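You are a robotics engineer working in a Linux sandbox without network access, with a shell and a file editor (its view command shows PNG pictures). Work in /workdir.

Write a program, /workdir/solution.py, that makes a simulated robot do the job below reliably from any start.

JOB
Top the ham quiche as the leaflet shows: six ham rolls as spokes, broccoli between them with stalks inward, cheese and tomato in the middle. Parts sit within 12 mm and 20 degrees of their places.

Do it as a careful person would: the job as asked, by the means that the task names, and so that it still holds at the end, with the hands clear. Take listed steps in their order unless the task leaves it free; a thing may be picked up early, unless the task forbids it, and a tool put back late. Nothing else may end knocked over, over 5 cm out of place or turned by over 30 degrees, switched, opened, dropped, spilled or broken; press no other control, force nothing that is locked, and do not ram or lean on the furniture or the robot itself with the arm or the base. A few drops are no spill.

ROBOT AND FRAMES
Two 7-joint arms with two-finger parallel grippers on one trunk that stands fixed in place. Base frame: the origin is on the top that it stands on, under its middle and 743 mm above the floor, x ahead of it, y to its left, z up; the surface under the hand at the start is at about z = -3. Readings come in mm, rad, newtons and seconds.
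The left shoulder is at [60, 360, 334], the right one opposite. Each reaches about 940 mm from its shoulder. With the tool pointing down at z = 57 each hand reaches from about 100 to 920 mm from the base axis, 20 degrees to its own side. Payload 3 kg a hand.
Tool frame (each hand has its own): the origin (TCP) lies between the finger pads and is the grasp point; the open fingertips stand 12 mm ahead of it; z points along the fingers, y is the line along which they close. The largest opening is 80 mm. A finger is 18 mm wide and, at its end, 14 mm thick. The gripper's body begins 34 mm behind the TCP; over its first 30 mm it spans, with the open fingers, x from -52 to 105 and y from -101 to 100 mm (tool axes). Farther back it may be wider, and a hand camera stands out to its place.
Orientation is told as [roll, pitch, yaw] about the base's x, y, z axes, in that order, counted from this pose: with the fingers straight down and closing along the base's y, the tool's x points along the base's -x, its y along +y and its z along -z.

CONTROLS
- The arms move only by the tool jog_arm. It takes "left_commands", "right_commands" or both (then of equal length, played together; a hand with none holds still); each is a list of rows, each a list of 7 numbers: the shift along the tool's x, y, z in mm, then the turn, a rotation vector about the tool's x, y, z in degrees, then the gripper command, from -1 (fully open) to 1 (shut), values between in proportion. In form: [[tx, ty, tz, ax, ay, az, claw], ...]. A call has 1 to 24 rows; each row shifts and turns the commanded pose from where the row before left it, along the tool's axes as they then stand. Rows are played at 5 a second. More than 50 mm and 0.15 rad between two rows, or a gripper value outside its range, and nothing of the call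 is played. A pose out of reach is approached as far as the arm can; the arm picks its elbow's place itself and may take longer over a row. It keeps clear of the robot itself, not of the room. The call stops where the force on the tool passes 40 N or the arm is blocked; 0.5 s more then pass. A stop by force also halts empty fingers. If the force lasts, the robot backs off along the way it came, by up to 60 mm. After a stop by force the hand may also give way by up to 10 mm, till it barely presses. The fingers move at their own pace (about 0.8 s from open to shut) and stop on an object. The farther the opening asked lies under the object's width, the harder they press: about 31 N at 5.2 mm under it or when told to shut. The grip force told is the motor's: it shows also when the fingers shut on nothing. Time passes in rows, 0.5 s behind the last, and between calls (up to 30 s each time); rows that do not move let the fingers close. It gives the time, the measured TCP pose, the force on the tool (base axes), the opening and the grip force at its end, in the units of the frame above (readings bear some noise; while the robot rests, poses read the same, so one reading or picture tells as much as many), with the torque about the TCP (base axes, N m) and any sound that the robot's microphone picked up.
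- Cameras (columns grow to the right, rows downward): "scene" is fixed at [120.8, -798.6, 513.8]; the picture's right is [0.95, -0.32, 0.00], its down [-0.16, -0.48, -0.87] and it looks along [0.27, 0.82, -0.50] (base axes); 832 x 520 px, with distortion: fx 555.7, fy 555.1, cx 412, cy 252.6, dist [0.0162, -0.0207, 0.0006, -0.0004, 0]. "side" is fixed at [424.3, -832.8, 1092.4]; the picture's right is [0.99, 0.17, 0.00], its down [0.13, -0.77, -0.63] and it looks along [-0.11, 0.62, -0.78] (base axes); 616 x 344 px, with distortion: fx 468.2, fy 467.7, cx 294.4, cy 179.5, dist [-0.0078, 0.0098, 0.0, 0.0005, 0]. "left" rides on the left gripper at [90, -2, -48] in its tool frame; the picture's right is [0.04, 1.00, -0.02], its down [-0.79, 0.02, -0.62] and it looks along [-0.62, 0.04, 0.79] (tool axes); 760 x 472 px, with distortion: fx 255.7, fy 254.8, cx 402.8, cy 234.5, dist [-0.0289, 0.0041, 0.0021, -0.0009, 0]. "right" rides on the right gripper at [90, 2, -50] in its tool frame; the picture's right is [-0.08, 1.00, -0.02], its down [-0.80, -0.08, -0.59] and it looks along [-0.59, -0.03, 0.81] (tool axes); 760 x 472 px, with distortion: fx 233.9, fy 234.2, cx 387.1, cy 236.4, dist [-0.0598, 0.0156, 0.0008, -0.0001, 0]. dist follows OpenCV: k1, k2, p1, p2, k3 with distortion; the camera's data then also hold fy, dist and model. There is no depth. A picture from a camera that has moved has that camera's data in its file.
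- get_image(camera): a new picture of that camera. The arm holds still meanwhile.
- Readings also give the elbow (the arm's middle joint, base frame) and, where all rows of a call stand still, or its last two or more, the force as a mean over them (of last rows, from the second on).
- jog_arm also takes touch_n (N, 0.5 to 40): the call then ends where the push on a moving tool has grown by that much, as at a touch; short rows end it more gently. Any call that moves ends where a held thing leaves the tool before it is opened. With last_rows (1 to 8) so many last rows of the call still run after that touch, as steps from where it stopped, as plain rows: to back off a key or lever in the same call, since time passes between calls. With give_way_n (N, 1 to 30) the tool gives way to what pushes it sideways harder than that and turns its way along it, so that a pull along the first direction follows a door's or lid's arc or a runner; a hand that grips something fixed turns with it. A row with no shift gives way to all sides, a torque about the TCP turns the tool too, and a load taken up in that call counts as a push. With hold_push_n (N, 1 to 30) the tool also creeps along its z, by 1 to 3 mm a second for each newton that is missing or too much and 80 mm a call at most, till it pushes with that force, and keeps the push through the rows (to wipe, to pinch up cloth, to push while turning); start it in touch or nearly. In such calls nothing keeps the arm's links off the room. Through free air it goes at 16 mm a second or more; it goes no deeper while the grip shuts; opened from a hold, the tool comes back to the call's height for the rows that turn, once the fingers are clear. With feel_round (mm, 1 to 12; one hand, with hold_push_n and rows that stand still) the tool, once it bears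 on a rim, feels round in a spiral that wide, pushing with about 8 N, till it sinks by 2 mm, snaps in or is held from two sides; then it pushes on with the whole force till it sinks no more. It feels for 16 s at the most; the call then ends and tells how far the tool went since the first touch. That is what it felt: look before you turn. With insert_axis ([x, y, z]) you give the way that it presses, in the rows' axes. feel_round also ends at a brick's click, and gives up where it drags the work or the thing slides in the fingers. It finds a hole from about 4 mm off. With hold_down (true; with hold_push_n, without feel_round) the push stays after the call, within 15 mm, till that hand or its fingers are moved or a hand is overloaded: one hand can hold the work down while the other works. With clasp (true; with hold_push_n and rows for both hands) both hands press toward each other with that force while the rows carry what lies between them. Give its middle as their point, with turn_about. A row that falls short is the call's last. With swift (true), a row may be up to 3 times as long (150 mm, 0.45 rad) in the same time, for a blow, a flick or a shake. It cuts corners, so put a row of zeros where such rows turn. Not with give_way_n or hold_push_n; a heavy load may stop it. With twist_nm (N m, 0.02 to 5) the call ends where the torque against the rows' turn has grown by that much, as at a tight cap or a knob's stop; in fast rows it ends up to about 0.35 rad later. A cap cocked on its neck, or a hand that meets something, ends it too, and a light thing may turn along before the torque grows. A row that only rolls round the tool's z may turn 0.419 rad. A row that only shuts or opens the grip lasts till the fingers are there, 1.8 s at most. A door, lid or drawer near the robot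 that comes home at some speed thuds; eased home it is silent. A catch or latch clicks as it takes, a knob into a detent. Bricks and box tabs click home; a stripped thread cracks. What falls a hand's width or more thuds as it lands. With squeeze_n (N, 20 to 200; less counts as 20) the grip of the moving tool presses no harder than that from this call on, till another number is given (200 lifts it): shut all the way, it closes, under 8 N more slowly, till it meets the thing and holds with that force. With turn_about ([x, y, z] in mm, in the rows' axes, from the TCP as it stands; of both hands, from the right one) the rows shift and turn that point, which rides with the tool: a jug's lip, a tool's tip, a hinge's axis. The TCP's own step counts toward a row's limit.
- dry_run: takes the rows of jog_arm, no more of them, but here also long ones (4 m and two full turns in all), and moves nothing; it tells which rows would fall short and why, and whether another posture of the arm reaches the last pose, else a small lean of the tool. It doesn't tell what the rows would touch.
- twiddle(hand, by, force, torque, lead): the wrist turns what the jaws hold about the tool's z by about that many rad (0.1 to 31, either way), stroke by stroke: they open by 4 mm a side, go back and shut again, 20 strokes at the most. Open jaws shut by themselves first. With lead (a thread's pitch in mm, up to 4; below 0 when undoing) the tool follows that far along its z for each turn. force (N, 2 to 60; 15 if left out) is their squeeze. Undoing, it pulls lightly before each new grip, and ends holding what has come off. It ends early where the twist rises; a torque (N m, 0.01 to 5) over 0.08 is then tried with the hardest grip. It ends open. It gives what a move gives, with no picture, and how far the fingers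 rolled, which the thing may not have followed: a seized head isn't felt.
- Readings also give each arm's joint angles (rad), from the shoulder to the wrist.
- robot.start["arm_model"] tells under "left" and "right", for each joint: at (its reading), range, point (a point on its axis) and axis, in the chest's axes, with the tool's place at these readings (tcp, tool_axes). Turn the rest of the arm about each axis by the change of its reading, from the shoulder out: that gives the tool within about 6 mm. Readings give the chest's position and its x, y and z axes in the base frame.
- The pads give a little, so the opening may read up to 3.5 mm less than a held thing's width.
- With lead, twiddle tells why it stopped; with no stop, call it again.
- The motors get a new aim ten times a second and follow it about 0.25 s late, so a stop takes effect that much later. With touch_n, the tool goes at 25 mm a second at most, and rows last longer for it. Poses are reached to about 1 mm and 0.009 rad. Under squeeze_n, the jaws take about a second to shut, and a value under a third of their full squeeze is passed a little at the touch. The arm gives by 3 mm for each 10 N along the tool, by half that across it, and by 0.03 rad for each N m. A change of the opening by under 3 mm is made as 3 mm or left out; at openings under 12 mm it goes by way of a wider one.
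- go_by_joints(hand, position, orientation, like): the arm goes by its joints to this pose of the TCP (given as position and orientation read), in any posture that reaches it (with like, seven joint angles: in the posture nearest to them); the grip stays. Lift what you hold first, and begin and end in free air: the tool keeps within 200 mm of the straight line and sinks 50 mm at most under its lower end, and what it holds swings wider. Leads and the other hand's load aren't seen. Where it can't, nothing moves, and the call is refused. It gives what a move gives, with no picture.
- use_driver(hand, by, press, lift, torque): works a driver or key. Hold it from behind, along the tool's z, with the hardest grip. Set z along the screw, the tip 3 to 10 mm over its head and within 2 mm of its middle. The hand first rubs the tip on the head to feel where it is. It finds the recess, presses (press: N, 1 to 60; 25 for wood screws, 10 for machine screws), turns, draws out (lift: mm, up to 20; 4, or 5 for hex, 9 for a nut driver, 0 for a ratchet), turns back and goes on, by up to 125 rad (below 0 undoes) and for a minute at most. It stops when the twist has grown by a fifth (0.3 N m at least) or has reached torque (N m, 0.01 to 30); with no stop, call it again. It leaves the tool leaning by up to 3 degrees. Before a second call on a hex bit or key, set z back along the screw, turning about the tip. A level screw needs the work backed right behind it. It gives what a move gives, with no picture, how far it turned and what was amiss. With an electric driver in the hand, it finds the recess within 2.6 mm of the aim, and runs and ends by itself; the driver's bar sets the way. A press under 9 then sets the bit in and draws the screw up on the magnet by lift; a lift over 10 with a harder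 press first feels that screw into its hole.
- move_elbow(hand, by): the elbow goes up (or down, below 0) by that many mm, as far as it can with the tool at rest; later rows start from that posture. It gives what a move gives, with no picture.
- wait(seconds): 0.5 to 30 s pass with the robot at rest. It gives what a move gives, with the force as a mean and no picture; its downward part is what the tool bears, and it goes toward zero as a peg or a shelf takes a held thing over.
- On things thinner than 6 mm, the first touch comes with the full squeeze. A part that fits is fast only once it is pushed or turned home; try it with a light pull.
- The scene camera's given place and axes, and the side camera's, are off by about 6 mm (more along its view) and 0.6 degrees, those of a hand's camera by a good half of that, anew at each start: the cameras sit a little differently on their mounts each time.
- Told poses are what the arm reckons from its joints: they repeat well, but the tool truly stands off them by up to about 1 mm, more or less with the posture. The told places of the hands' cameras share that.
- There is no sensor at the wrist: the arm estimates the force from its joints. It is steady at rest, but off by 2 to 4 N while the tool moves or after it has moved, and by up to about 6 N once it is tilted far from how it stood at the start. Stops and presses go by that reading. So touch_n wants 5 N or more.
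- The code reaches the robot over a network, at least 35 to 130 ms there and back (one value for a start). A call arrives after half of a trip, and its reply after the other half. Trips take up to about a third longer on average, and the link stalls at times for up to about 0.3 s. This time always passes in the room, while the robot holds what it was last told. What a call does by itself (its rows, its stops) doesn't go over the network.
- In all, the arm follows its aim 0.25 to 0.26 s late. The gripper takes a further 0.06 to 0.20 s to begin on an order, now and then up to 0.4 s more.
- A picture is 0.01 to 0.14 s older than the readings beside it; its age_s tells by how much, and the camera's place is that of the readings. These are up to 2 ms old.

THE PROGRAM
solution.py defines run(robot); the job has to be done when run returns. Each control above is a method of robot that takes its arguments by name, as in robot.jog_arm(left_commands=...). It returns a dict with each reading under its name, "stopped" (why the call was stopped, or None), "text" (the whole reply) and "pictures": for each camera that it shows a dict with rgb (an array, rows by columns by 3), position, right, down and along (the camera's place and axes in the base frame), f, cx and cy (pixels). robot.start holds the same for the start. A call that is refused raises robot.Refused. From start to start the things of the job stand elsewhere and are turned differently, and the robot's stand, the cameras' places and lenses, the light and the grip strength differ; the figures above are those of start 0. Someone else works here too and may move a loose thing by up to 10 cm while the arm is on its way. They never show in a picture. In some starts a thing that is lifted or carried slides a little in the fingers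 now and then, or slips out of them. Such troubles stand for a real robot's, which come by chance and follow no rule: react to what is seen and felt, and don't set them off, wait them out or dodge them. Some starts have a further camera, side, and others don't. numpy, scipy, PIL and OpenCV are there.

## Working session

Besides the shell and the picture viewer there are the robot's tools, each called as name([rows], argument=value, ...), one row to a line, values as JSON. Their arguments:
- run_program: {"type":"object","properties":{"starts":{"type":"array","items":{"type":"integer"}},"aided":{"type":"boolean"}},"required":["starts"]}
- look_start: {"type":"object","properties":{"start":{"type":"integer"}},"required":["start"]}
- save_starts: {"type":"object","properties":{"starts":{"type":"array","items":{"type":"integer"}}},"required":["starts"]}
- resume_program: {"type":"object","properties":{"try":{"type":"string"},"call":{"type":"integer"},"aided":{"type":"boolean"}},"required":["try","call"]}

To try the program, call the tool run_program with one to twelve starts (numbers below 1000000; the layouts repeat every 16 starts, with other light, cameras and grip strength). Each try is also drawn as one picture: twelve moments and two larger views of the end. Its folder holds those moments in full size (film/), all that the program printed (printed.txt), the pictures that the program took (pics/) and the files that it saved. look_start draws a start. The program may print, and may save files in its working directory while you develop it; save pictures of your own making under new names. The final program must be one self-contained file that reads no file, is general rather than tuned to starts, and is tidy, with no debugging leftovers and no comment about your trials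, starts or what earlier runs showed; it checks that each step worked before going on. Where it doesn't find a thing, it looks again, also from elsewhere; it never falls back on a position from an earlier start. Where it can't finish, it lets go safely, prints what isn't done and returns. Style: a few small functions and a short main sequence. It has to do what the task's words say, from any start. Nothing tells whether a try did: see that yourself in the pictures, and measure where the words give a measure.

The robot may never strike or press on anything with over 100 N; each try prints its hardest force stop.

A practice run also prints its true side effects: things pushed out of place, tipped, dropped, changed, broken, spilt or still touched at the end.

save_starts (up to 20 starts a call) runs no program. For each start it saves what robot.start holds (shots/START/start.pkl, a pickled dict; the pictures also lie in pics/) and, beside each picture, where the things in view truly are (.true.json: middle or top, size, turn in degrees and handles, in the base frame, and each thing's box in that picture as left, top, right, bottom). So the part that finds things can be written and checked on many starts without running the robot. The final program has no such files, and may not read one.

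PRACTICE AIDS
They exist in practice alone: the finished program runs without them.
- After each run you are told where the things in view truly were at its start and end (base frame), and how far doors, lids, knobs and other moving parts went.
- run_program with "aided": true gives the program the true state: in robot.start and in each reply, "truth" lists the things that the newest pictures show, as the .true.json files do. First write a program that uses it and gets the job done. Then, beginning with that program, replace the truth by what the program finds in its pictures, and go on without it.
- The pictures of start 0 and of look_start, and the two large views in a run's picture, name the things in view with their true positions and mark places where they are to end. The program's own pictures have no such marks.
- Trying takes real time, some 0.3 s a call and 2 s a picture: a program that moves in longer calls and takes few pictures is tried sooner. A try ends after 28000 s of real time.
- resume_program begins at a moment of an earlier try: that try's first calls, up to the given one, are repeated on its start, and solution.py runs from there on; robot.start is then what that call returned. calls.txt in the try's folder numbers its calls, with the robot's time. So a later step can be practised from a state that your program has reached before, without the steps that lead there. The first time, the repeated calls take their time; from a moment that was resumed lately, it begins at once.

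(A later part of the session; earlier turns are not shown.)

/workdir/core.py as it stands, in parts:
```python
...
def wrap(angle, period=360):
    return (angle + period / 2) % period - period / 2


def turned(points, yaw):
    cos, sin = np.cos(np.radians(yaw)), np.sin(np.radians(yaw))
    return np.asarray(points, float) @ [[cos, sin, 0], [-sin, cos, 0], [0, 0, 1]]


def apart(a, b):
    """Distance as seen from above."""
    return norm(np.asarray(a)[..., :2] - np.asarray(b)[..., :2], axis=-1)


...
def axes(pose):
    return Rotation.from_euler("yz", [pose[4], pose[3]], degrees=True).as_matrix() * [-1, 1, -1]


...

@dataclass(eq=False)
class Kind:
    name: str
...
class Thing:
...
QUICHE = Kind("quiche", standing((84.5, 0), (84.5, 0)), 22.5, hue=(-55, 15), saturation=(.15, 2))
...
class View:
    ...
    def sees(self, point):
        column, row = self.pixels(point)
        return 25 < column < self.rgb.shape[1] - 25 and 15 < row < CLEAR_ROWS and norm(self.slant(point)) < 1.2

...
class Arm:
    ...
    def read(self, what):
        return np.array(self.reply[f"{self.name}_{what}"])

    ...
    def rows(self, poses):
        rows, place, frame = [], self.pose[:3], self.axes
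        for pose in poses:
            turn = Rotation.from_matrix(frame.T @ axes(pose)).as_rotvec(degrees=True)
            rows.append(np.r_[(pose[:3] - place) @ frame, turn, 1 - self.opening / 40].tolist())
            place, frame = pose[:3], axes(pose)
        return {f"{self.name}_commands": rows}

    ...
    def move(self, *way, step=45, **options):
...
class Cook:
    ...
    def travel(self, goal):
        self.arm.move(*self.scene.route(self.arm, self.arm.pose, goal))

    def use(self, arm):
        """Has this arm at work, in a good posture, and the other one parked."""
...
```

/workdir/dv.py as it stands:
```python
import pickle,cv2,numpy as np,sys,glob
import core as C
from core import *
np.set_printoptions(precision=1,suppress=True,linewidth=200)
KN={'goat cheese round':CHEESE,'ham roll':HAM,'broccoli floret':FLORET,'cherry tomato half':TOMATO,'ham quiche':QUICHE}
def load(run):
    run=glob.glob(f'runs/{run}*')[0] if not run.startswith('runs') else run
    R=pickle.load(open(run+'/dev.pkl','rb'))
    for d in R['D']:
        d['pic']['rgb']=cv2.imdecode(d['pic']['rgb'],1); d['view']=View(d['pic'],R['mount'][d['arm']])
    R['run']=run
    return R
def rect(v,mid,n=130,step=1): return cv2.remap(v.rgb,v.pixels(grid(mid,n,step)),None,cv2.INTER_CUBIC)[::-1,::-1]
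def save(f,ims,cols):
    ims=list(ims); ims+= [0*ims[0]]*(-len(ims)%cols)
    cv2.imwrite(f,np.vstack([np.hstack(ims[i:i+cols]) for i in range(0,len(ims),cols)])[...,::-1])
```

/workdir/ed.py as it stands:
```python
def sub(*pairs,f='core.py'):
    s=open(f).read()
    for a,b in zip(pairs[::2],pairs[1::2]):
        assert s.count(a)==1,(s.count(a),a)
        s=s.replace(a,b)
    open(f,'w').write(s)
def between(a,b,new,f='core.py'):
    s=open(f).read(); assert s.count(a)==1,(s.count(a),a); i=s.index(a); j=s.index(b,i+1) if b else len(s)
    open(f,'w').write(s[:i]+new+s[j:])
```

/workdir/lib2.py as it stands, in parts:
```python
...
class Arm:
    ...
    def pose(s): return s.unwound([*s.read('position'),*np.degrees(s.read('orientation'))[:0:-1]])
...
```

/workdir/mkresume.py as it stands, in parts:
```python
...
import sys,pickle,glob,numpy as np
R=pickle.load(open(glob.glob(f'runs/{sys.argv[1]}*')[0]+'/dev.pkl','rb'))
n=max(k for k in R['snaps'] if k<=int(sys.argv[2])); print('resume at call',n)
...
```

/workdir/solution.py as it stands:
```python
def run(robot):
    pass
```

```bash
cd /workdir
sed -n '/ 774 MOVE/,$p' runs/024_start7/log.txt | grep -v straight | sed -E 's/\.0\b//g; s/, /,/g' | cut -c1-260; echo; sed -n '/ 810 MOVE/,$p' runs/024_start27/log.txt | grep -v "straight\|laid\|loose" | sed -E 's/\.0\b//g; s/, /,/g' | cut -c1-130
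```

```text
  774 MOVE call 422 right h[285.2,-436,11.8]10(0.88) (0,0,0) (0,20,5) room 20.4 -> [296,-114,53,30,20] room 6
  784   low [287.4,-435.5,23.7,10.2,20] err [-1.1,-1.2,0.2] F [3.4,-2.8,3.3] w 31.9 0.2 J [-0.1,0.2,-0.2,3,-0.4,0.3,-0.1]
  786 TROUBLE in pick the fingers got no proper hold of the ham roll 
  817 loose -1 q[246.1,-143.5,16.3]0(0.72) B[317.5,-410.7,-1.2]99(0.78) h[357.1,-309.5,11.8]-0(0.89) h[296.9,-497.6,11.8]174(0.89) h[353.6,-417.6,11.8]-1(0.88) h[340.1,-360.3,11.8]123(0.87) t[211.2,-455.9,2.3]0(0.75)
  841 laid [246.5,-142.9] c0:1.2,-0.8,0(0.88) b240:1.4,-0.3,-0(0.67) b180:2.5,1.3,-0(0.66) b300:4.4,-0.7,-2(0.63) b60:2,-0.5,1(0.63) b0:5.4,0.7,-1(0.61) b120:3.1,0.6,-2(0.60) h270:4.5,-0.2,-0(0.50) h90:3.1,1.3,1(0.50)
  841 MOVE call 470 right h[296.9,-497.6,11.8]174(0.89) (0,0,0) (180,10,5) room 26.4 -> [296,-114,52,390,10] room 5.9
  853   low [298.3,-497.7,22.8,353.8,10] err [-0.4,-0.2,0] F [2.3,-1.6,1.6] w 32.3 0.1 J [-0.3,0.2,-0.2,3,-0.2,0.1,-0.2]
  854   grip 15.3 17.5 11.6
  865   low [295.9,-114.3,52.3,390,10] err [-0.1,-0.6,-0.7] F [1.5,-0.4,0.9] w 17.5 11.5 J [0.4,0.2,0.4,2.8,-0.1,0.4,0.3]
  872 laid [246.6,-143.1] c0:1.3,-0.8,0(0.92) b240:1.4,-0.2,-1(0.72) b180:1.8,1.2,-0(0.66) b300:4.2,-0.6,-2(0.63) b60:2.1,-0.3,1(0.63) b0:5.6,0.7,-1(0.62) b120:3.2,0.8,-1(0.60) h270:4.5,-0.1,-1(0.50) h90:3.3,1.2,1(0.48) h30:2.9,-0.3,1(0.40)
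  872 MOVE call 486 right h[340.1,-360.3,11.8]123(0.87) (0,0,0) (180,10,5) room 15.1 -> [296,-172,49,690,10] room 3.1
  884   low [341.3,-361.8,22.8,303.3,10] err [-0.5,-0.7,-0.1] F [1.7,-1.5,3.5] w 32.3 0.2 J [-0.2,0.2,0.3,2.9,0.8,0.1,0.3]
  885   grip 15.3 17.5 11.2
  895   low [296,-171.6,49.3,690,10] err [0.6,-0.6,-0.4] F [1.6,-2,1.5] w 17.5 10.5 J [0.3,0.1,0.4,2.9,0.6,0.2,0.6]
  903 laid [246.4,-143.1] c0:1.5,-0.9,0(0.93) b240:1.6,-0.1,-0(0.69) b300:4.5,-0.6,-1(0.65) b180:2.7,1.3,0(0.65) b60:2.1,-0.4,0(0.62) b0:5.2,1,0(0.60) b120:3.2,0.7,-2(0.57) h90:3.1,1.4,0(0.50) h330:3.6,0.1,-0(0.49) h270:4.6,-0.1,-0(0.49) h30:3.2,-0.3,1(0.38)
  903 plan right h[353.6,-417.6,11.8]-1(0.88) 2 targets False 0 dry runs 0s every row is in reach
  903 plan right h[357.1,-309.5,11.8]-0(0.89) 2 targets False 0 dry runs 0s every row is in reach
  913 MOVE call 505 left h[357.1,-309.5,11.8]-0(0.89) (0,0,0) (0,0,5) room 14.6 -> [198,-171,51,210,0] room 5.4
  925   low [357.1,-309.6,21.4,-0,0] err [-0,0.3,1] F [-1.9,-1.4,2.1] w 32.7 0.1 J [0.8,1.1,0.5,1.3,-0.6,0.9,1.4]
  926   grip 15.3 17.5 7.8
  940   low [198,-171.1,50.9,210,0] err [-0.9,0.2,-0] F [-1.5,0.4,1.2] w 17.1 9.8 J [0.3,0.9,1,2.1,-1.1,0.8,-0.6]
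  951 laid [246,-143.7] c0:1.1,-0.7,0(0.91) b240:1.3,-0.4,-1(0.73) b300:4.3,-0.6,-3(0.68) b180:2.5,1,0(0.68) b60:2.1,-0.5,1(0.67) b0:5.4,1.2,-0(0.65) b120:3.4,0.2,0(0.64) h90:3.5,1.3,1(0.55) h330:3.4,0.4,-0(0.54) h270:4.4,-0.2,-0(0.49) h210:2.8,-0.9,-2(0.43) h
  967 plan right h[353.6,-417.6,11.8]-1(0.88) 1 targets False 0 dry runs 0s every row is in reach
  967 plan right h[353.6,-417.6,11.8]-1(0.88) 1 targets False 0 dry runs 0s every row is in reach
  967 MOVE call 529 right h[353.6,-417.6,11.8]-1(0.88) (0,0,0) (0,0,5) room 30 -> [233,147,16,120,0] room 30
  976   low [353.8,-417.6,21.4,-0.4,0] err [-0.4,-0.3,0.6] F [1.6,-1.6,1.9] w 32.7 0.2 J [-0.2,0.3,0.1,3,0.3,-0.1,-0.4]
  977   grip 15.3 17.1 10
  989   low [233.3,146.9,16.4,120,0] err [-0.3,0.1,0.7] F [1.6,-2.6,1.8] w 17.1 9.9 J [1,0.6,0.2,2.2,-0.4,0.4,-0.6]
 1026 loose 1 p[233.6,147,17.8]0(0.68)
 1049 laid [246.2,-143.8] c0:1.2,-0.7,0(0.91) b240:1.5,-0.2,-0(0.71) b180:2.8,1,-0(0.70) b300:4.4,-0.7,-3(0.67) b0:5.5,1,-0(0.66) b60:2.2,-0.4,1(0.65) b120:3.4,0.4,1(0.63) h330:3.5,0.3,-1(0.53) h270:4.2,-0.3,-0(0.52) h90:3.6,1.3,1(0.52) h210:2.8,-1.5,-2(0.45) 
 1082 loose 1 p[233.6,147.3,17.8]0(0.68)
 1136 loose -1 q[246.2,-143.8,16.3]0(0.72) B[317.3,-410.7,-1.2]99(0.84) h[224.4,-496.5,1.8]102(0.59) t[210.9,-455.8,2.3]0(0.74)
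 1163 laid [246.4,-143.2] c0:1.3,-1,0(0.93) b240:1.3,-0.1,-1(0.68) b300:4.3,-0.6,-1(0.68) b180:2.5,1.1,-1(0.67) b60:2.2,-0.4,1(0.65) b0:5.4,1.1,-0(0.61) b120:3.1,0.7,-1(0.60) h90:3.3,1.1,0(0.54) h330:3.6,0.1,-1(0.52) h270:4.5,-0.3,0(0.52) h210:2.8,-1.3,-2(0.44
 1172 END real 1534s cpu 214s

  810 MOVE call 459 right h[276.3,-92.3,15.3]5(0.85) (0,0,0) (180,0,5) room 9.4 -> [332,199,54,450,0] room 7.3
  822 TROUBLE in jog stopped in row 10 (right hand): the force on the tool changed by as mu 
  878 MOVE call 503 right h[276.5,-92.3,15.3]5(0.85) (-7,0,0) (0,0,5) room 12.8 -> [331,194,54,90,0] room 7.2
  886   low [269.7,-92.7,24.9,5.7,0] err [0.1,0.5,-0.5] F [0.3,-0.2,-0.2] w 31.2 0.1 J [0.5,0.3,0.2,2.8,-0.8,0.1,1.4]
  887   grip 15.3 17.5 9.1
  898   low [330.7,193.5,54.4,90,0] err [-0.1,-0.5,-0.2] F [-1.3,0.2,0.2] w 17.5 9 J [0.4,0.8,0.7,1.9,-0.8,0.7,0]
  914 MOVE call 521 right h[347.5,-95.7,15.3]163(0.87) (0,0,0) (0,0,5) room 6.7 -> [282,172,54,150,0] room 7.1
  926   low [346.6,-95.5,24.9,162.2,0] err [0.5,0.5,-0.3] F [-0.6,0.9,-0.9] w 25.5 0.1 J [0.3,0.4,0.3,2.7,-0.7,0.2,-1.6]
  927   grip 15.3 17.5 7.8
  938   low [282.1,172.4,54.4,150,0] err [-0.7,-0.1,-0.6] F [1.4,0.6,-1.3] w 17.5 8.2 J [0.7,0.6,0.5,2.1,-0.5,0.6,-1.1]
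  949 MOVE call 539 right h[375.8,-137.6,15.3]23(0.87) (0,0,0) (0,0,5) room 24.1 -> [379,116,54,510,0] room 6.9
  960   low [375.8,-137.6,24.9,23.7,0] err [-0.4,0.3,0.1] F [-0.9,-0.1,-0.3] w 33 0 J [0.6,0.3,-0,2.7,0.1,0.1,0.2]
  961   grip 15.3 17.2 8.8
  974 TROUBLE in jog stopped in row 12 (right hand): the force on the tool changed by as mu 
  986   low [376,-137.3,24.4,23.7,0] err [-0.5,0.3,0.8] F [1.5,1.9,-0.8] w 17.2 9.7 J [0.6,0.3,0,2.7,-0,0.1,0.2]
 1034 MOVE call 591 right h[376,-137.8,15.3]24(0.88) (0,0,0) (180,0,5) room 24 -> [379,116,54,510,0] room 6.9
 1050   low [375,-138.1,24.9,203.9,0] err [-0.6,0.1,0.4] F [-0.7,1.2,0.1] w 33 0 J [-0,0.4,0.4,2.7,-0.9,0.2,-2.3]
 1051   grip 15.3 17.2 9
 1062   low [379.3,116.4,54.4,510,0] err [-0.1,-0.2,0.3] F [-1.4,-0.5,0.1] w 17.2 8.3 J [0.4,0.6,0.5,2.1,-0.6,0.6,-1.3]
 1074 MOVE call 609 right h[305,-28,15.3]45(0.83) (0,0,0) (0,0,5) room 14.6 -> [282,116,54,390,0] room 6.2
 1085   low [305.1,-27.7,24.9,45,0] err [-0.6,-0,-0] F [-1.5,0.6,-0.1] w 32.8 0 J [0.7,0.4,0.1,2.6,-0.3,0.2,0.4]
 1086   grip 15.3 17.5 7.1
 1094 TROUBLE in jog stopped in row 8 (right hand): the force on the tool changed by as muc 
 1102 TROUBLE in jog stopped in row 17 (right hand): the force on the tool changed by as mu 
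 1102   low [305.4,-27.6,22.4,45,0] err [-0.2,-0.1,2.4] F [-1.2,0.4,-0.6] w 17.5 7.4 J [0.7,0.4,0.2,2.6,-0.4,0.2,0.4]
 1159 MOVE call 661 right h[304.9,-27.6,15.3]45(0.82) (0,0,0) (180,0,5) room 14.6 -> [282,116,54,390,0] room 6.3
 1173   low [304.2,-28.1,24.9,225.8,0] err [0.6,0.1,0.3] F [-1,0.6,-0.1] w 33 0 J [0.1,0.5,0.7,2.5,-1,0.4,-2.3]
 1174   grip 15.3 17.2 8.8
 1190   low [281.8,116.2,54.4,390,0] err [-0.1,-1,0.5] F [2.2,1.9,0.3] w 17.2 9.7 J [0.8,0.5,0.3,2.3,-0.3,0.4,0.8]
 1197 MOVE call 679 right h[366.9,-46.1,15.3]119(0.86) (0,0,0) (0,0,5) room 25.6 -> [379,172,54,30,0] room 5.9
 1211   low [366.8,-45.1,24.9,117.9,0] err [0.5,-0.3,0.1] F [0.1,0.7,-0.1] w 33 0 J [0.4,0.4,0.3,2.5,-0.5,0.2,-0.9]
 1212   grip 15.3 17.2 8.8
 1224   low [378.8,172.1,54.4,30,0] err [-0.3,1.1,-0.4] F [-0.1,1.5,-2.4] w 17.2 9.2 J [0.9,0.6,0.2,1.9,-0.2,0.6,0.6]
 1231 MOVE call 697 right t[286,-213.7,15.8]0(0.93) (0,60,0) (0,10,2.5) room 30 -> [330,145,57,150,10] room 21.4
 1245   low [286.9,-211.6,23.8,60,10] err [0,0.2,1.1] F [-0.4,0.5,-1] w 41.8 0.1 J [0.5,0.2,-0,2.9,-0.5,0.2,-0.1]
 1246   grip 24.8 27 8.2
 1258   low [329.6,144.6,57.3,150,10] err [-1.4,0.3,-0.1] F [-0.7,1.4,0.3] w 27 8.5 J [1,0.5,0.1,2.1,-0.5,0.6,-1.2]
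 1287 END real 1639s cpu 224s
```

```bash
cd /workdir && grep -v "straight" runs/024_start5/log.txt | sed -E 's/\.0\b//g; s/, /,/g' | cut -c1-330 | head -12; python - <<'EOF'
import re,collections
c=collections.Counter()
ex={}
for l in open('runs/024_start5/dry.txt'):
    m=re.search(r"\('(\w+)', \[(.*?)\].*fall short: row ([\d, ]+)\(row (\d+): (.*?); short by (\d+)",l)
    if m:
        p=eval('['+m[2]+']'); k=(m[1],p[4],m[4],m[5][:45]); c[k]+=1; ex.setdefault(k,set()).add((int(p[3]),int(m[6])))
for k in sorted(c): print(k,c[k],sorted(dict(ex[k]).items())[:14])
EOF
```

```text
  127 loose 1 q[271.8,147.1,17.2]0(0.73) p[325,436.1,18.7]0(0.67) b[264.3,434.1,7.2]46(0.80) b[376.1,399.8,7.2]89(0.79) b[312.1,500,7.2]292(0.75) b[269.1,384.9,7.2]16(0.72) b[387.8,479.8,7.2]105(0.70) b[335.6,363.2,7.2]190(0.67)
  127 loose -1 B[145.9,-143,-0.3]76(0.76) c[9.8,-242.9,8.1]0(0.86) h[210.9,-49.4,12.7]156(0.90) h[126.4,-56.9,12.7]156(0.88) h[209.4,-106.3,12.7]11(0.86) h[88.8,-153.3,12.7]169(0.85) h[119.3,-103.3,12.7]164(0.85) h[183.8,-168.6,12.7]49(0.82) t[60.3,-71.7,13.2]0(0.68)
  127 set up call 120 table -5.3 tall 4123 [[0.8,1.9,-8.2,-0,-0,0.2],[2.2,3,8.5,-0,-0.1,0.1]]
  161 laid [271.9,147.7]
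  177 plan left c[9.8,-242.9,8.1]0(0.86) 1 targets False 46 dry runs 0s left hand would fall short: row 8,9,10,11 (row 8: the arm would meet the other arm; short by 208 mm and 0.646 rad; another posture of the arm reaches the l
  186 plan right c[9.8,-242.9,8.1]0(0.86) 1 targets False 10 dry runs 0s right hand would fall short: row 8,9,10,11,17 (row 8: joint 4 at its end (1 is at the shoulder); short by 282 mm and 0.698 rad; another posture of the arm
  194 plan left c[9.8,-242.9,8.1]0(0.86) 1 targets False 134 dry runs 0s left hand would fall short: row 8,9,10,11 (row 8: the arm would meet the other arm; short by 229 mm and 0.698 rad; another posture of the arm reaches the l
  207 plan right c[9.8,-242.9,8.1]0(0.86) 5 targets False 10 dry runs 0s right hand would fall short: row 8,9,10,11,17 (row 8: joint 4 at its end (1 is at the shoulder); short by 282 mm and 0.698 rad; another posture of the arm
  214 plan left c[9.8,-242.9,8.1]0(0.86) 5 targets False 153 dry runs 2s left hand would fall short: row 8,9,10,11,17,18 (row 8: the arm would meet the other arm; short by 229 mm and 0.698 rad; no clear posture reaches the las
  248 loose 1 q[271.4,147.3,17.2]0(0.75) p[325.1,436.2,18.7]0(0.66) b[264.4,434.1,7.2]46(0.80) b[376.2,399.9,7.2]89(0.78) b[312.1,500.1,7.2]292(0.75) b[269.3,384.9,7.2]17(0.72) b[388,479.9,7.2]106(0.70) b[335.7,363.2,7.2]190(0.66)
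  296 loose -1 B[145.8,-143.3,-0.3]76(0.76) c[9.9,-242.8,8.5]0(0.86) h[211,-49.5,12.7]156(0.90) h[209.2,-106.4,12.7]11(0.88) h[126.3,-57,12.7]156(0.87) h[89,-153.4,12.7]169(0.85) h[119.3,-103.4,12.7]164(0.85) h[183.6,-168.6,12.7]49(0.81) t[60.5,-71.8,13.2]0(0.67)
  314 laid [271.8,147.8]
('left', -15.0, '8', 'the arm would meet the other arm') 70 [(240, 154), (255, 165), (270, 166), (345, 197)]
('left', -15.0, '8', "the arm would meet the robot's body") 88 [(285, 212), (300, 220), (315, 221), (330, 214)]
('left', 0.0, '8', 'the arm would meet the other arm') 20 [(270, 178)]
('left', 0.0, '8', "the arm would meet the robot's body") 80 [(285, 214), (300, 220), (315, 220)]
('left', 10.0, '8', 'the arm would meet the other arm') 20 [(165, 199)]
('left', 20.0, '8', 'the arm would meet the other arm') 25 [(165, 199)]
('left', 20.0, '8', "the arm would meet the robot's body") 25 [(150, 214), (165, 200)]
('left', 30.0, '8', 'the arm would meet the other arm') 45 [(165, 207), (180, 211)]
('left', 30.0, '8', "the arm would meet the robot's body") 85 [(105, 202), (120, 217), (135, 221), (150, 218), (165, 202)]
('left', 40.0, '8', 'the arm would meet the other arm') 55 [(165, 214), (180, 217)]
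('left', 40.0, '8', "the arm would meet the robot's body") 65 [(120, 220), (135, 222), (150, 217), (165, 206)]
('left', 48.0, '8', 'the arm would meet the other arm') 56 [(165, 217), (180, 220), (195, 227)]
('left', 48.0, '8', "the arm would meet the robot's body") 32 [(135, 221), (150, 218)]
('right', 48.0, '8', 'joint 4 at its end (1 is at the shoulder)') 40 [(135, 282), (150, 285)]
```

look_start(start=5)

```text
clock: 0.0
left_position: [392.6, 545.0, 247.2]
left_orientation: [0.0, 0.0, 0.0]
left_wrist_force: [0.0, 0.0, 0.0]
left_torque: [0.0, 0.0, 0.0]
left_grip_width: 80.0
left_grip_force: 0.0
left_joint angles: [-0.539, -0.389, 0.033, 2.716, 0.017, 0.815, -0.52]
left_elbow: [23.8, 334.8, 658.1]
right_position: [659.1, 31.5, 263.6]
right_orientation: [0.0, -0.001, 0.0]
right_wrist_force: [0.0, 0.0, 0.0]
right_torque: [0.0, 0.0, 0.0]
right_grip_width: 80.0
right_grip_force: 0.1
right_joint angles: [0.511, 0.586, 0.089, 1.405, -0.054, 1.152, 0.607]
right_elbow: [269.0, -234.1, 551.9]
chest position: [-0.0, -0.0, 333.9]
chest axes: [[1.0, 0.0001, 0.0], [-0.0001, 1.0, 0.0], [0.0, 0.0, 1.0]]
pictures: runs/031_start5/pics/000_scene.png, runs/031_start5/pics/000_right.png, runs/031_start5/pics/000_left.png, runs/031_start5/pics/000_side.png
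```

```bash
cd /workdir && python - <<'EOF' 2>&1 | cut -c1-250 | tail
from dv import *
R=load('024_start5')
a=cv2.imread('runs/031_start5/pics/000_side.png')[...,::-1]
vs=[d for d in R['D'] if d['arm']=='right' and d['view'].sees(np.array([10,-243,8.]))]
print(len(vs),[d['view'].eye for d in vs[:4]])
b=vs[0]['view'].rgb; c=vs[1]['view'].rgb
a=cv2.resize(a,(760,472))
import os
f=sorted(os.listdir('runs/024_start5/film')); print(f)
d=cv2.resize(cv2.imread('runs/024_start5/film/'+f[5])[...,::-1],(760,472))
save('v1.png',[a,d,b,c],2)
EOF
```

```text
10 [array([ 178.9, -553.8,  399.9]), array([ 212. , -444.3,  402.2]), array([ 212.4, -234.6,  402.8]), array([ 208.2, -114.7,  406.6])]
['00_0s.png', '01_20s.png', '02_36s.png', '03_52s.png', '04_80s.png', '05_96s.png', '06_126s.png', '07_185s.png', '08_216s.png', '09_270s.png', '10_330s.png', '11_379s.png']
```

View /workdir/v1.png

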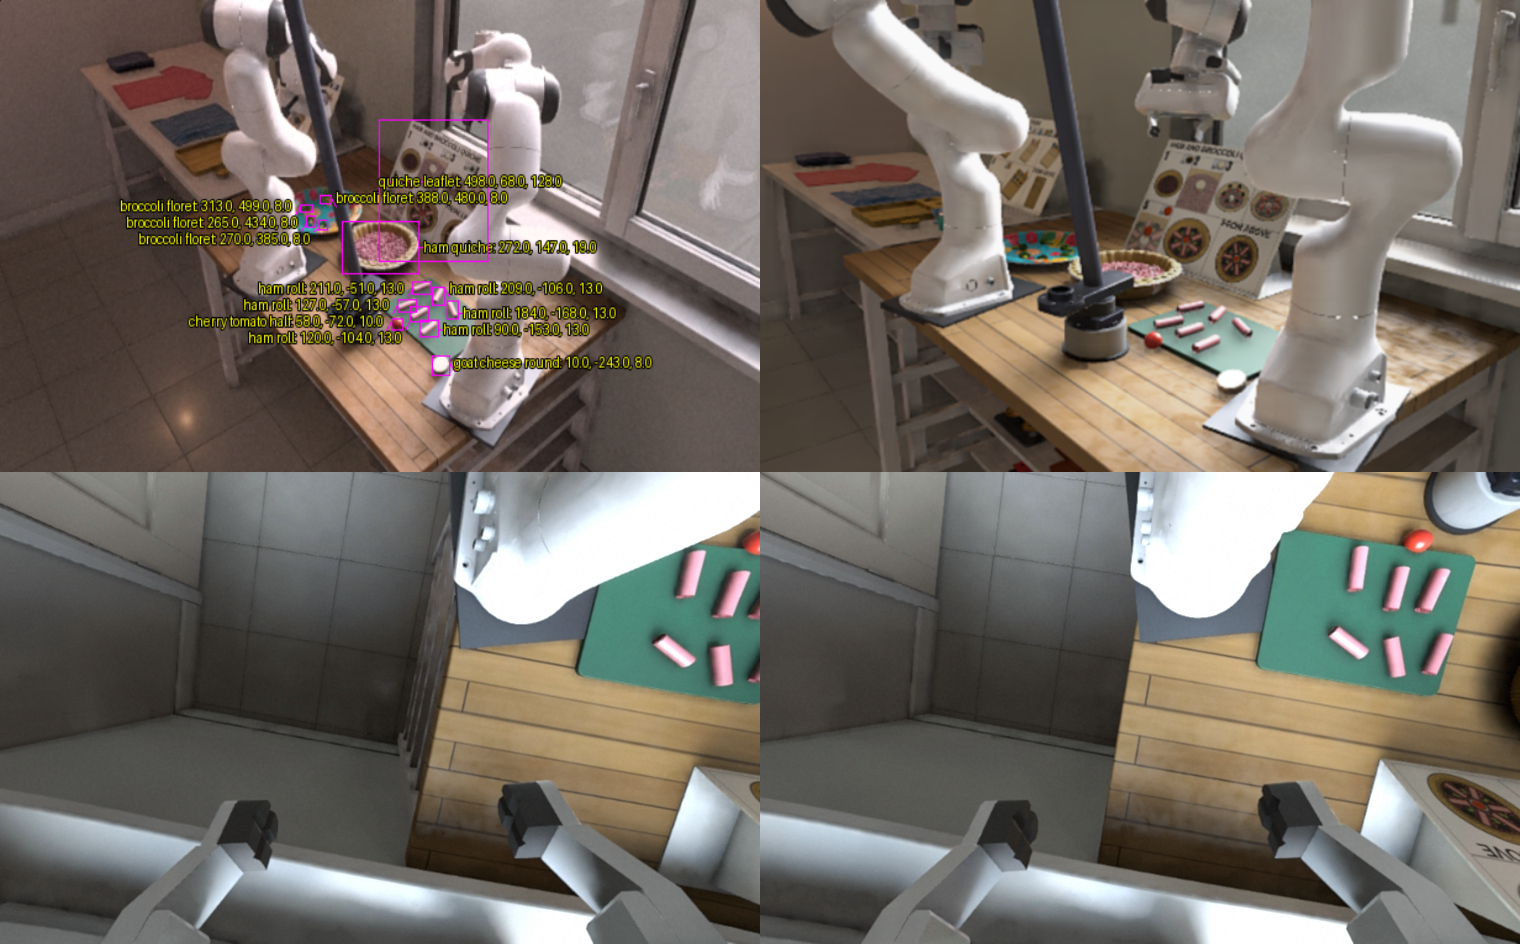

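```bash
cd /workdir
awk '{print substr($0,index($0,"fall short"))}' runs/024_start5/dry.txt | sed -E 's/[0-9.]+/N/g; s/row N[N, ]*\(/(/' | sort | uniq -c | sort -rn | head -5 | cut -c1-420
python - <<'EOF'
s=open('core.py').read()
s+='''

def run(robot):
    cook=Cook(robot); f=open('map.txt','w')
    for arm in cook.arms: arm.move([*arm.pose[:2], 400, 0, 0])
    for arm in cook.arms: arm.move(arm.ready, arm.parked)
    for arm in cook.arms:
        cook.use(arm); cook.travel(arm.home)
        for at in ((10,-243,16),(190,360,12),(175,406,14),(58,-72,18),(90,-153,22)):
            print(arm.name,at,file=f)
            for pitch in (-25,-12,0,15,30,40,50):
                o=''
                for yaw in range(-180,180,15):
                    t=robot.dry_run(**arm.rows([np.array([*at,yaw,pitch])]))['text']
                    o+='O' if 'every row is in reach' in t else 'p' if 'another posture of the arm reaches' in t else 'l' if 'lean' in t else '.'
                print('%4d'%pitch,o[:12],o[12:],file=f,flush=True)
        print(t,file=f)
'''
open('solution.py','w').write(s)
EOF
```

```text
    287 fall short: (row N: the arm would meet the robot's body; short by N mm and N rad; another posture of the arm reaches the last pose)
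    207 fall short: (row N: the arm would meet the other arm; short by N mm and N rad; another posture of the arm reaches the last pose)
     40 fall short: (row N: joint N at its end (N is at the shoulder); short by N mm and N rad; another posture of the arm reaches the last pose)
     24 fall short: (row N: the arm would meet the other arm; short by N mm and N rad; no clear posture reaches the last pose from here)
     23 fall short: (row N: the arm would meet the other arm; short by N mm and N rad; no clear posture reaches the last pose from here; it does with the tool turned by [-N, N, -N] rad about the base axes)
```

run_program(starts=[5], aided=true)

```text
start 5: the program crashed; ended at 15 s after 5 calls; force stops 0; side effects: none; picture: runs/032_start5/film.png
truly, at the start (base frame, mm): ham quiche middle [272.0, 147.0, 19.0], turned -123.0 degrees; broccoli floret middle [313.0, 499.0, 8.0], turned -68.0 degrees; broccoli floret middle [265.0, 434.0, 8.0], turned 45.0 degrees; broccoli floret middle [270.0, 385.0, 8.0], turned 16.0 degrees; broccoli floret middle [388.0, 480.0, 8.0], turned 106.0 degrees; broccoli floret middle [376.0, 400.0, 8.0], turned 88.0 degrees; broccoli floret middle [336.0, 363.0, 8.0], turned -172.0 degrees; ham roll middle [127.0, -57.0, 13.0], turned -25.0 degrees; ham roll middle [120.0, -104.0, 13.0], turned -15.0 degrees; ham roll middle [90.0, -153.0, 13.0], turned -10.0 degrees; ham roll middle [211.0, -51.0, 13.0], turned 157.0 degrees; ham roll middle [209.0, -106.0, 13.0], turned 10.0 degrees; ham roll middle [184.0, -168.0, 13.0], turned 50.0 degrees; goat cheese round middle [10.0, -243.0, 8.0], turned -159.0 degrees; cherry tomato half middle [58.0, -72.0, 10.0], turned -63.0 degrees; quiche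 leaflet middle [498.0, 68.0, 128.0], turned -104.0 degrees
truly, at the end (base frame, mm): ham quiche middle [272.0, 147.0, 19.0], turned -123.0 degrees; broccoli floret middle [313.0, 499.0, 8.0], turned -68.0 degrees; broccoli floret middle [265.0, 434.0, 8.0], turned 45.0 degrees; broccoli floret middle [270.0, 385.0, 8.0], turned 16.0 degrees; broccoli floret middle [388.0, 480.0, 8.0], turned 106.0 degrees; broccoli floret middle [376.0, 400.0, 8.0], turned 88.0 degrees; broccoli floret middle [336.0, 363.0, 8.0], turned -172.0 degrees; ham roll middle [127.0, -57.0, 13.0], turned -25.0 degrees; ham roll middle [120.0, -104.0, 13.0], turned -15.0 degrees; ham roll middle [90.0, -153.0, 13.0], turned -10.0 degrees; ham roll middle [211.0, -51.0, 13.0], turned 157.0 degrees; ham roll middle [209.0, -106.0, 13.0], turned 10.0 degrees; ham roll middle [184.0, -168.0, 13.0], turned 50.0 degrees; goat cheese round middle [10.0, -243.0, 8.0], turned -159.0 degrees; cherry tomato half middle [58.0, -72.0, 10.0], turned -63.0 degrees; floret plate middle [325.0, 436.0, 8.0], turned -100.0 degrees
truly, parts that move: window handle turns from 0 (shut) to 90 (open) degrees: 0 at the start, 0 to 0 on the way, 0 at the end
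5.36062325e+01,  0.00000000e+00],
        [-7.02591822e+01,  4.69456847e+01,  0.00000000e+00],
        [-7.45223468e+01,  3.98330243e+01,  0.00000000e+00],
        [-7.80678205e+01,  3.23367500e+01,  0.00000000e+00],
        [-8.08614584e+01,  2.45290552e+01,  0.00000000e+00],
        [-8.28763562e+01,  1.64851322e+01,  0.00000000e+00],
        [-8.40931094e+01,  8.28244836e+00,  0.00000000e+00],
        [-8.45000000e+01,  1.03482655e-14,  0.00000000e+00],
        [-8.40931094e+01, -8.28244836e+00,  0.00000000e+00],
        [-8.28763562e+01, -1.64851322e+01,  0.00000000e+00],
        [-8.08614584e+01, -2.45290552e+01,  0.00000000e+00],
        [-7.80678205e+01, -3.23367500e+01,  0.00000000e+00],
        [-7.45223468e+01, -3.98330243e+01,  0.00000000e+00],
        [-7.02591822e+01, -4.69456847e+01,  0.00000000e+00],
        [-6.53193833e+01, -5.36062325e+01,  0.00000000e+00],
        [-5.97505230e+01, -5.97505230e+01,  0.00000000e+00],
        [-5.36062325e+01, -6.53193833e+01,  0.00000000e+00],
        [-4.69456847e+01, -7.02591822e+01,  0.00000000e+00],
        [-3.98330243e+01, -7.45223468e+01,  0.00000000e+00],
        [-3.23367500e+01, -7.80678205e+01,  0.00000000e+00],
        [-2.45290552e+01, -8.08614584e+01,  0.00000000e+00],
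        [-1.64851322e+01, -8.28763562e+01,  0.00000000e+00],
        [-8.28244836e+00, -8.40931094e+01,  0.00000000e+00],
        [-1.55223982e-14, -8.45000000e+01,  0.00000000e+00],
        [ 8.28244836e+00, -8.40931094e+01,  0.00000000e+00],
        [ 1.64851322e+01, -8.28763562e+01,  0.00000000e+00],
        [ 2.45290552e+01, -8.08614584e+01,  0.00000000e+00],
        [ 3.23367500e+01, -7.80678205e+01,  0.00000000e+00],
        [ 3.98330243e+01, -7.45223468e+01,  0.00000000e+00],
        [ 4.69456847e+01, -7.02591822e+01,  0.00000000e+00],
        [ 5.36062325e+01, -6.53193833e+01,  0.00000000e+00],
        [ 5.97505230e+01, -5.97505230e+01,  0.00000000e+00],
        [ 6.53193833e+01, -5.36062325e+01,  0.00000000e+00],
        [ 7.02591822e+01, -4.69456847e+01,  0.00000000e+00],
        [ 7.45223468e+01, -3.98330243e+01,  0.00000000e+00],
        [ 7.80678205e+01, -3.23367500e+01,  0.00000000e+00],
        [ 8.08614584e+01, -2.45290552e+01,  0.00000000e+00],
        [ 8.28763562e+01, -1.64851322e+01,  0.00000000e+00],
        [ 8.40931094e+01, -8.28244836e+00,  0.00000000e+00]]]), level=22.5, hue=(-55, 15), saturation=(0.15, 2), brightness=(-1, 2), smoothness=0, least=0.53, period=1, grips=(), count=1, radius=0, azimuth=0)
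```

```bash
cd /workdir && f=$(ls -d runs/*_start5 | tail -1); echo $f; paste <(head -40 $f/map.txt) <(sed -n '/^right (/,$p' $f/map.txt | head -40) | column -t -s$'\t' | cut -c1-150; tail -2 $f/map.txt | cut -c1-400
```

```text
runs/032_start5
bash: column: command not found
```

```bash
cd /workdir && python - <<'EOF'
from ed import *
sub('@dataclass(eq=False)\nclass Kind','@dataclass(eq=False, repr=False)\nclass Kind')
sub('@dataclass(eq=False)\nclass Kind','@dataclass(eq=False, repr=False)\nclass Kind',"cook=Cook(robot); f=","cook=Cook(robot); cook.scene.dishes[QUICHE]=Thing(QUICHE,np.array([272,147,19.])); f=",f='solution.py')
EOF
```

```text
(no output)
```

run_program(starts=[5], aided=true)

```text
start 5: the program ran to its end; ended at 104 s after 1692 calls; force stops 0; side effects: none; picture: runs/033_start5/film.png
truly, at the start (base frame, mm): ham quiche middle [272.0, 147.0, 19.0], turned -123.0 degrees; broccoli floret middle [313.0, 499.0, 8.0], turned -68.0 degrees; broccoli floret middle [265.0, 434.0, 8.0], turned 45.0 degrees; broccoli floret middle [270.0, 385.0, 8.0], turned 16.0 degrees; broccoli floret middle [388.0, 480.0, 8.0], turned 106.0 degrees; broccoli floret middle [376.0, 400.0, 8.0], turned 88.0 degrees; broccoli floret middle [336.0, 363.0, 8.0], turned -172.0 degrees; ham roll middle [127.0, -57.0, 13.0], turned -25.0 degrees; ham roll middle [120.0, -104.0, 13.0], turned -15.0 degrees; ham roll middle [90.0, -153.0, 13.0], turned -10.0 degrees; ham roll middle [211.0, -51.0, 13.0], turned 157.0 degrees; ham roll middle [209.0, -106.0, 13.0], turned 10.0 degrees; ham roll middle [184.0, -168.0, 13.0], turned 50.0 degrees; goat cheese round middle [10.0, -243.0, 8.0], turned -159.0 degrees; cherry tomato half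 middle [58.0, -72.0, 10.0], turned -63.0 degrees; quiche leaflet middle [498.0, 68.0, 128.0], turned -104.0 degrees
truly, at the end (base frame, mm): ham quiche middle [272.0, 147.0, 19.0], turned -123.0 degrees; broccoli floret middle [313.0, 499.0, 8.0], turned -68.0 degrees; broccoli floret middle [265.0, 434.0, 8.0], turned 45.0 degrees; broccoli floret middle [270.0, 385.0, 8.0], turned 16.0 degrees; broccoli floret middle [388.0, 480.0, 8.0], turned 106.0 degrees; broccoli floret middle [376.0, 400.0, 8.0], turned 88.0 degrees; broccoli floret middle [336.0, 363.0, 8.0], turned -172.0 degrees; ham roll middle [127.0, -57.0, 13.0], turned -25.0 degrees; ham roll middle [120.0, -104.0, 13.0], turned -15.0 degrees; ham roll middle [90.0, -153.0, 13.0], turned -10.0 degrees; ham roll middle [211.0, -51.0, 13.0], turned 157.0 degrees; ham roll middle [209.0, -106.0, 13.0], turned 10.0 degrees; ham roll middle [184.0, -168.0, 13.0], turned 50.0 degrees; goat cheese round middle [10.0, -243.0, 8.0], turned -159.0 degrees; cherry tomato half middle [58.0, -72.0, 10.0], turned -63.0 degrees; quiche leaflet middle [498.0, 68.0, 128.0], turned -104.0 degrees
truly, parts that move: window handle turns from 0 (shut) to 90 (open) degrees: 0 at the start, 0 to 0 on the way, 0 at the end
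```

```bash
cd /workdir && f=$(ls -d runs/*_start5 | tail -1); echo $f; paste <(head -40 $f/map.txt) <(sed -n '/^right (/,$p' $f/map.txt | head -40) | cut -c1-150; tail -2 $f/map.txt | cut -c1-400
```

```text
runs/033_start5
left (10, -243, 16)	right (10, -243, 16)
 -25 ............ ............	 -25 ............ ............
 -12 ............ ............	 -12 ............ ............
   0 ............ ............	   0 ............ ............
  15 ............ ............	  15 ............ ............
  30 ............ ............	  30 ............ ............
  40 ............ ............	  40 ............ ............
  50 ............ .....O.p....	  50 ............ .....O.pp...
left (190, 360, 12)	right (190, 360, 12)
 -25 p........... ............	 -25 p........... ............
 -12 ............ ............	 -12 ............ ............
   0 ............ ............	   0 ............ ............
  15 ............ ............	  15 ............ ............
  30 ............ ............	  30 ............ ............
  40 ............ ............	  40 ............ ............
  50 .........OOO OOOO........	  50 .........OOO O...........
left (175, 406, 14)	right (175, 406, 14)
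 -25 ............ ............	 -25 ............ ............
 -12 ............ ............	 -12 ............ ............
   0 ............ ............	   0 ............ ............
  15 ............ ............	  15 ............ ............
  30 ............ ............	  30 ............ ............
  40 ............ ............	  40 ............ ............
  50 ...........p .pp.........	  50 ...........p ............
left (58, -72, 18)	right (58, -72, 18)
 -25 p........... .....ppppppp	 -25 p........... .....pOOOOOO
 -12 p........... ......pppppp	 -12 p........... ......pOOOOO
   0 ......O....p ......pppppp	   0 ......p....p ......pOOOOO
  15 ......O....O O...........	  15 ......O....O O...........
  30 .....OOOOOOO O...........	  30 .....pOOOOOO O...........
  40 .....OOOOOOO O...........	  40 .....p.OOOOO O...........
  50 ........OOOO O...........	  50 ........OOOO O...........
left (90, -153, 22)	right (90, -153, 22)
 -25 pOOOOOOO.OO. p..p.......p	 -25 pppppppO.OOO O.......O..O
 -12 pOOOOOOOOOOO .ppp....pppp	 -12 ppppppOOOOOO OpOp....OOOO
   0 pOOOOOOOOOOO OOOOp..ppppp	   0 ppppOOOOOOOO OOOOO..OOOOO
  15 pOOO...OOOOO OOOOOOppp.pp	  15 .OOOppOOOOOO OOOOOOOOOOOO
  30 ........O..O OOOOOOO...p.	  30 p..p.......O OOOOOOOOOOOO
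  40 ...........O OOOOOOO...p.	  40 p..........O OOOOOOOO..pp
  50 p..........O OOOOOOp...p.	  50 p..........O OOOOOOOO..pp
  50 p..........O OOOOOOOO..pp
right hand would fall short: row 1 (row 1: the arm would meet the robot's body; short by 94.0 mm and 0.838 rad; another posture of the arm reaches the last pose)
```

```bash
cd /workdir
cat > gr.py <<'EOF'
import re,glob,pickle,sys,numpy as np
from core import *
rows=[]
for run in sorted(sum((glob.glob(f'runs/{a}*') for a in sys.argv[2:]),[])):
    R=pickle.load(open(run+'/dev.pkl','rb')); L=open(run+'/log.txt').read().split('\n')
    for i,l in enumerate(L):
        m=re.match(r' *(\d+) MOVE call (\d+) (\w+) '+sys.argv[1]+r'\[.*?\) (\(.*?\)) (\(.*?\))',l)
        if not m: continue
        low=None;out=None
        for k in L[i+1:i+6]:
            if ' low ' in k and low is None: low=np.array(eval(re.search(r'low (\[.*?\])',k)[1])); low[:3]+=eval(re.search(r'err (\[.*?\])',k)[1]); t=float(k.split()[0])
            elif ' grip ' in k: out=' '.join(k.split()[3:]); break
            elif 'TROUBLE in pick' in k: out='FAIL'; break
        if low is None: continue
        d=[d for d in R['D'] if d['clock']<=t and d['truth']][-1]
        T=[x for x in d['truth'] if {'b':'broc','t':'cher','c':'goat'}[sys.argv[1]] in x['name']]
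        if not T: continue
        x=min(T,key=lambda x:apart(x['centre'],low))
        if apart(x['centre'],low)>30: continue
        c=np.array(x['centre'])+turned([9*(sys.argv[1]=='b'),0,0],x['yaw']); q=(c-low[:3])@axes(low)
        rows.append((abs(low[4]),f"{run[5:].replace('_start',':')} {m[2]} {m[4].replace(' ','')}{m[5].replace(' ','')} turn {wrap(low[3]-x['yaw'],180):.0f} xyz {q[0]:.1f} {q[1]:.1f} {q[2]:.1f} {out}",m[4],out))
for p,s,g,o in sorted(rows,key=lambda r:r[:2]):
    if (p>=20 or o=='FAIL' or '8.5' in g) and '-12' not in g: print(s)
EOF
python gr.py b 021 024 2>&1 | cut -c1-200 | tail -50
```

```text
021:9 221 (5,0,0)(180,0,2.5) turn 0 xyz 4.4 -0.7 6.8 FAIL
024:0 515 (8.5,-48,5)(0,0,5) turn -52 xyz 5.7 -0.5 9.9 20.4 16.3
021:12 264 (8.5,30,0)(0,-15,5) turn 29 xyz 1.9 -1.8 10.1 23.9 3.6
021:1 236 (8.5,30,0)(180,20,5) turn 28 xyz -2.9 0.1 12.1 22.4 10.4
021:11 161 (11,0,0)(180,20,2.5) turn 1 xyz -1.9 0.7 8.7 25.6 10.3
024:0 204 (5,0,0)(0,20,2.5) turn 0 xyz -5.4 -0.9 7.8 25.1 16.7
024:10 191 (5,0,0)(0,20,2.5) turn 0 xyz -4.1 -0.7 8.2 24.8 16.8
024:13 161 (5,0,0)(0,20,2.5) turn -1 xyz -5.5 0.2 7.0 25.1 18.0
024:14 209 (5,0,0)(0,20,2.5) turn -1 xyz -5.0 -0.2 7.9 24.9 18.4
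024:14 294 (8.5,-30,0)(180,20,5) turn -30 xyz -2.8 -0.8 13.2 20.5 17.8
024:27 160 (11,0,0)(180,20,2.5) turn 2 xyz -2.2 1.7 8.6 25.0 17.0
024:4 166 (5,0,0)(180,20,2.5) turn 0 xyz 3.1 1.0 10.7 24.9 16.8
024:7 366 (5,0,0)(0,20,2.5) turn -1 xyz -5.0 -0.1 6.3 23.9 17.7
024:8 142 (5,0,0)(0,20,2.5) turn 1 xyz -4.9 -0.6 7.8 25.0 18.4
024:8 159 (5,0,0)(180,20,2.5) turn -1 xyz 3.2 0.4 10.5 25.0 18.8
021:11 367 (5,0,0)(180,30,2.5) turn -0 xyz 1.4 0.2 11.6 25.9 7.2
021:12 141 (5,0,0)(180,30,2.5) turn 1 xyz 3.0 0.1 11.8 25.6 8.3
021:12 316 (8.5,30,0)(0,30,5) turn 42 xyz -3.3 -0.1 10.6 None
021:3 213 (11,0,0)(0,30,5) turn -2 xyz -0.8 0.4 12.0 FAIL
024:13 144 (5,0,0)(180,30,2.5) turn -2 xyz 0.9 -1.6 12.1 24.8 17.6
024:15 178 (8.5,30,0)(0,30,2.5) turn 31 xyz -2.1 -0.2 7.7 20.5 20.6
024:27 419 (5,0,0)(180,30,2.5) turn 2 xyz 1.5 -0.4 11.2 24.5 17.8
024:6 148 (5,0,0)(0,30,2.5) turn -0 xyz -4.5 0.3 8.0 24.5 17.4
024:7 234 (5,0,0)(180,30,2.5) turn -0 xyz 2.9 0.1 11.5 24.7 18.9
024:8 177 (11,0,0)(0,30,5) turn 1 xyz -2.5 -1.1 12.7 FAIL
024:8 642 (5,0,0)(180,30,2.5) turn -5 xyz 2.1 0.2 12.3 24.8 18.5
021:11 252 (8.5,-48,5)(180,40,5) turn -46 xyz -1.7 -0.2 15.5 19.2 8.3
021:2 272 (8.5,-48,5)(180,40,5) turn -48 xyz -0.6 -0.7 14.1 23.0 6.0
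021:3 255 (8.5,30,0)(0,40,5) turn 25 xyz -5.4 -1.1 11.5 23.7 3.8
024:0 230 (8.5,30,4)(180,40,2.5) turn 30 xyz -0.0 0.5 13.0 22.4 16.9
024:0 311 (0,104,5)(0,40,2.5) turn -76 xyz 2.7 -9.3 14.9 FAIL
024:0 360 (11,0,0)(0,40,2.5) turn -0 xyz -1.2 0.4 11.3 FAIL
024:0 417 (5,0,0)(0,40,5) turn -1 xyz -8.3 -0.0 8.8 25.1 16.6
024:14 146 (5,0,0)(0,40,2.5) turn 0 xyz -6.7 0.6 7.0 24.9 18.1
024:27 305 (8.5,-48,5)(180,40,5) turn -48 xyz 0.4 -0.3 16.0 21.2 17.4
024:6 302 (8.5,30,4)(180,40,2.5) turn 28 xyz 1.3 0.6 11.9 22.5 18.9
024:8 246 (0,104,5)(180,40,2.5) turn -77 xyz -0.8 7.8 11.7 FAIL
021:11 311 (0,90,0)(0,48,2.5) turn 90 xyz -4.1 -9.9 8.9 37.1 6.0
024:13 236 (11,0,0)(0,48,5) turn -0 xyz -3.1 0.2 12.5 FAIL
024:13 297 (8.5,-48,5)(0,48,5) turn -48 xyz -2.3 1.3 14.6 FAIL
024:27 363 (0,90,0)(0,48,2.5) turn -90 xyz -4.0 -9.5 10.5 35.0 17.9
024:6 251 (8.5,-30,4)(0,48,2.5) turn -30 xyz -1.6 -0.1 11.9 FAIL
024:8 290 (8.5,-30,4)(0,48,5) turn -29 xyz -4.1 -0.6 14.3 FAIL
024:8 339 (0,90,0)(180,48,2.5) turn -90 xyz -5.2 9.0 9.7 35.6 18.4
024:8 593 (8.5,30,4)(180,48,5) turn 30 xyz -2.3 0.3 14.5 21.6 18.8
```

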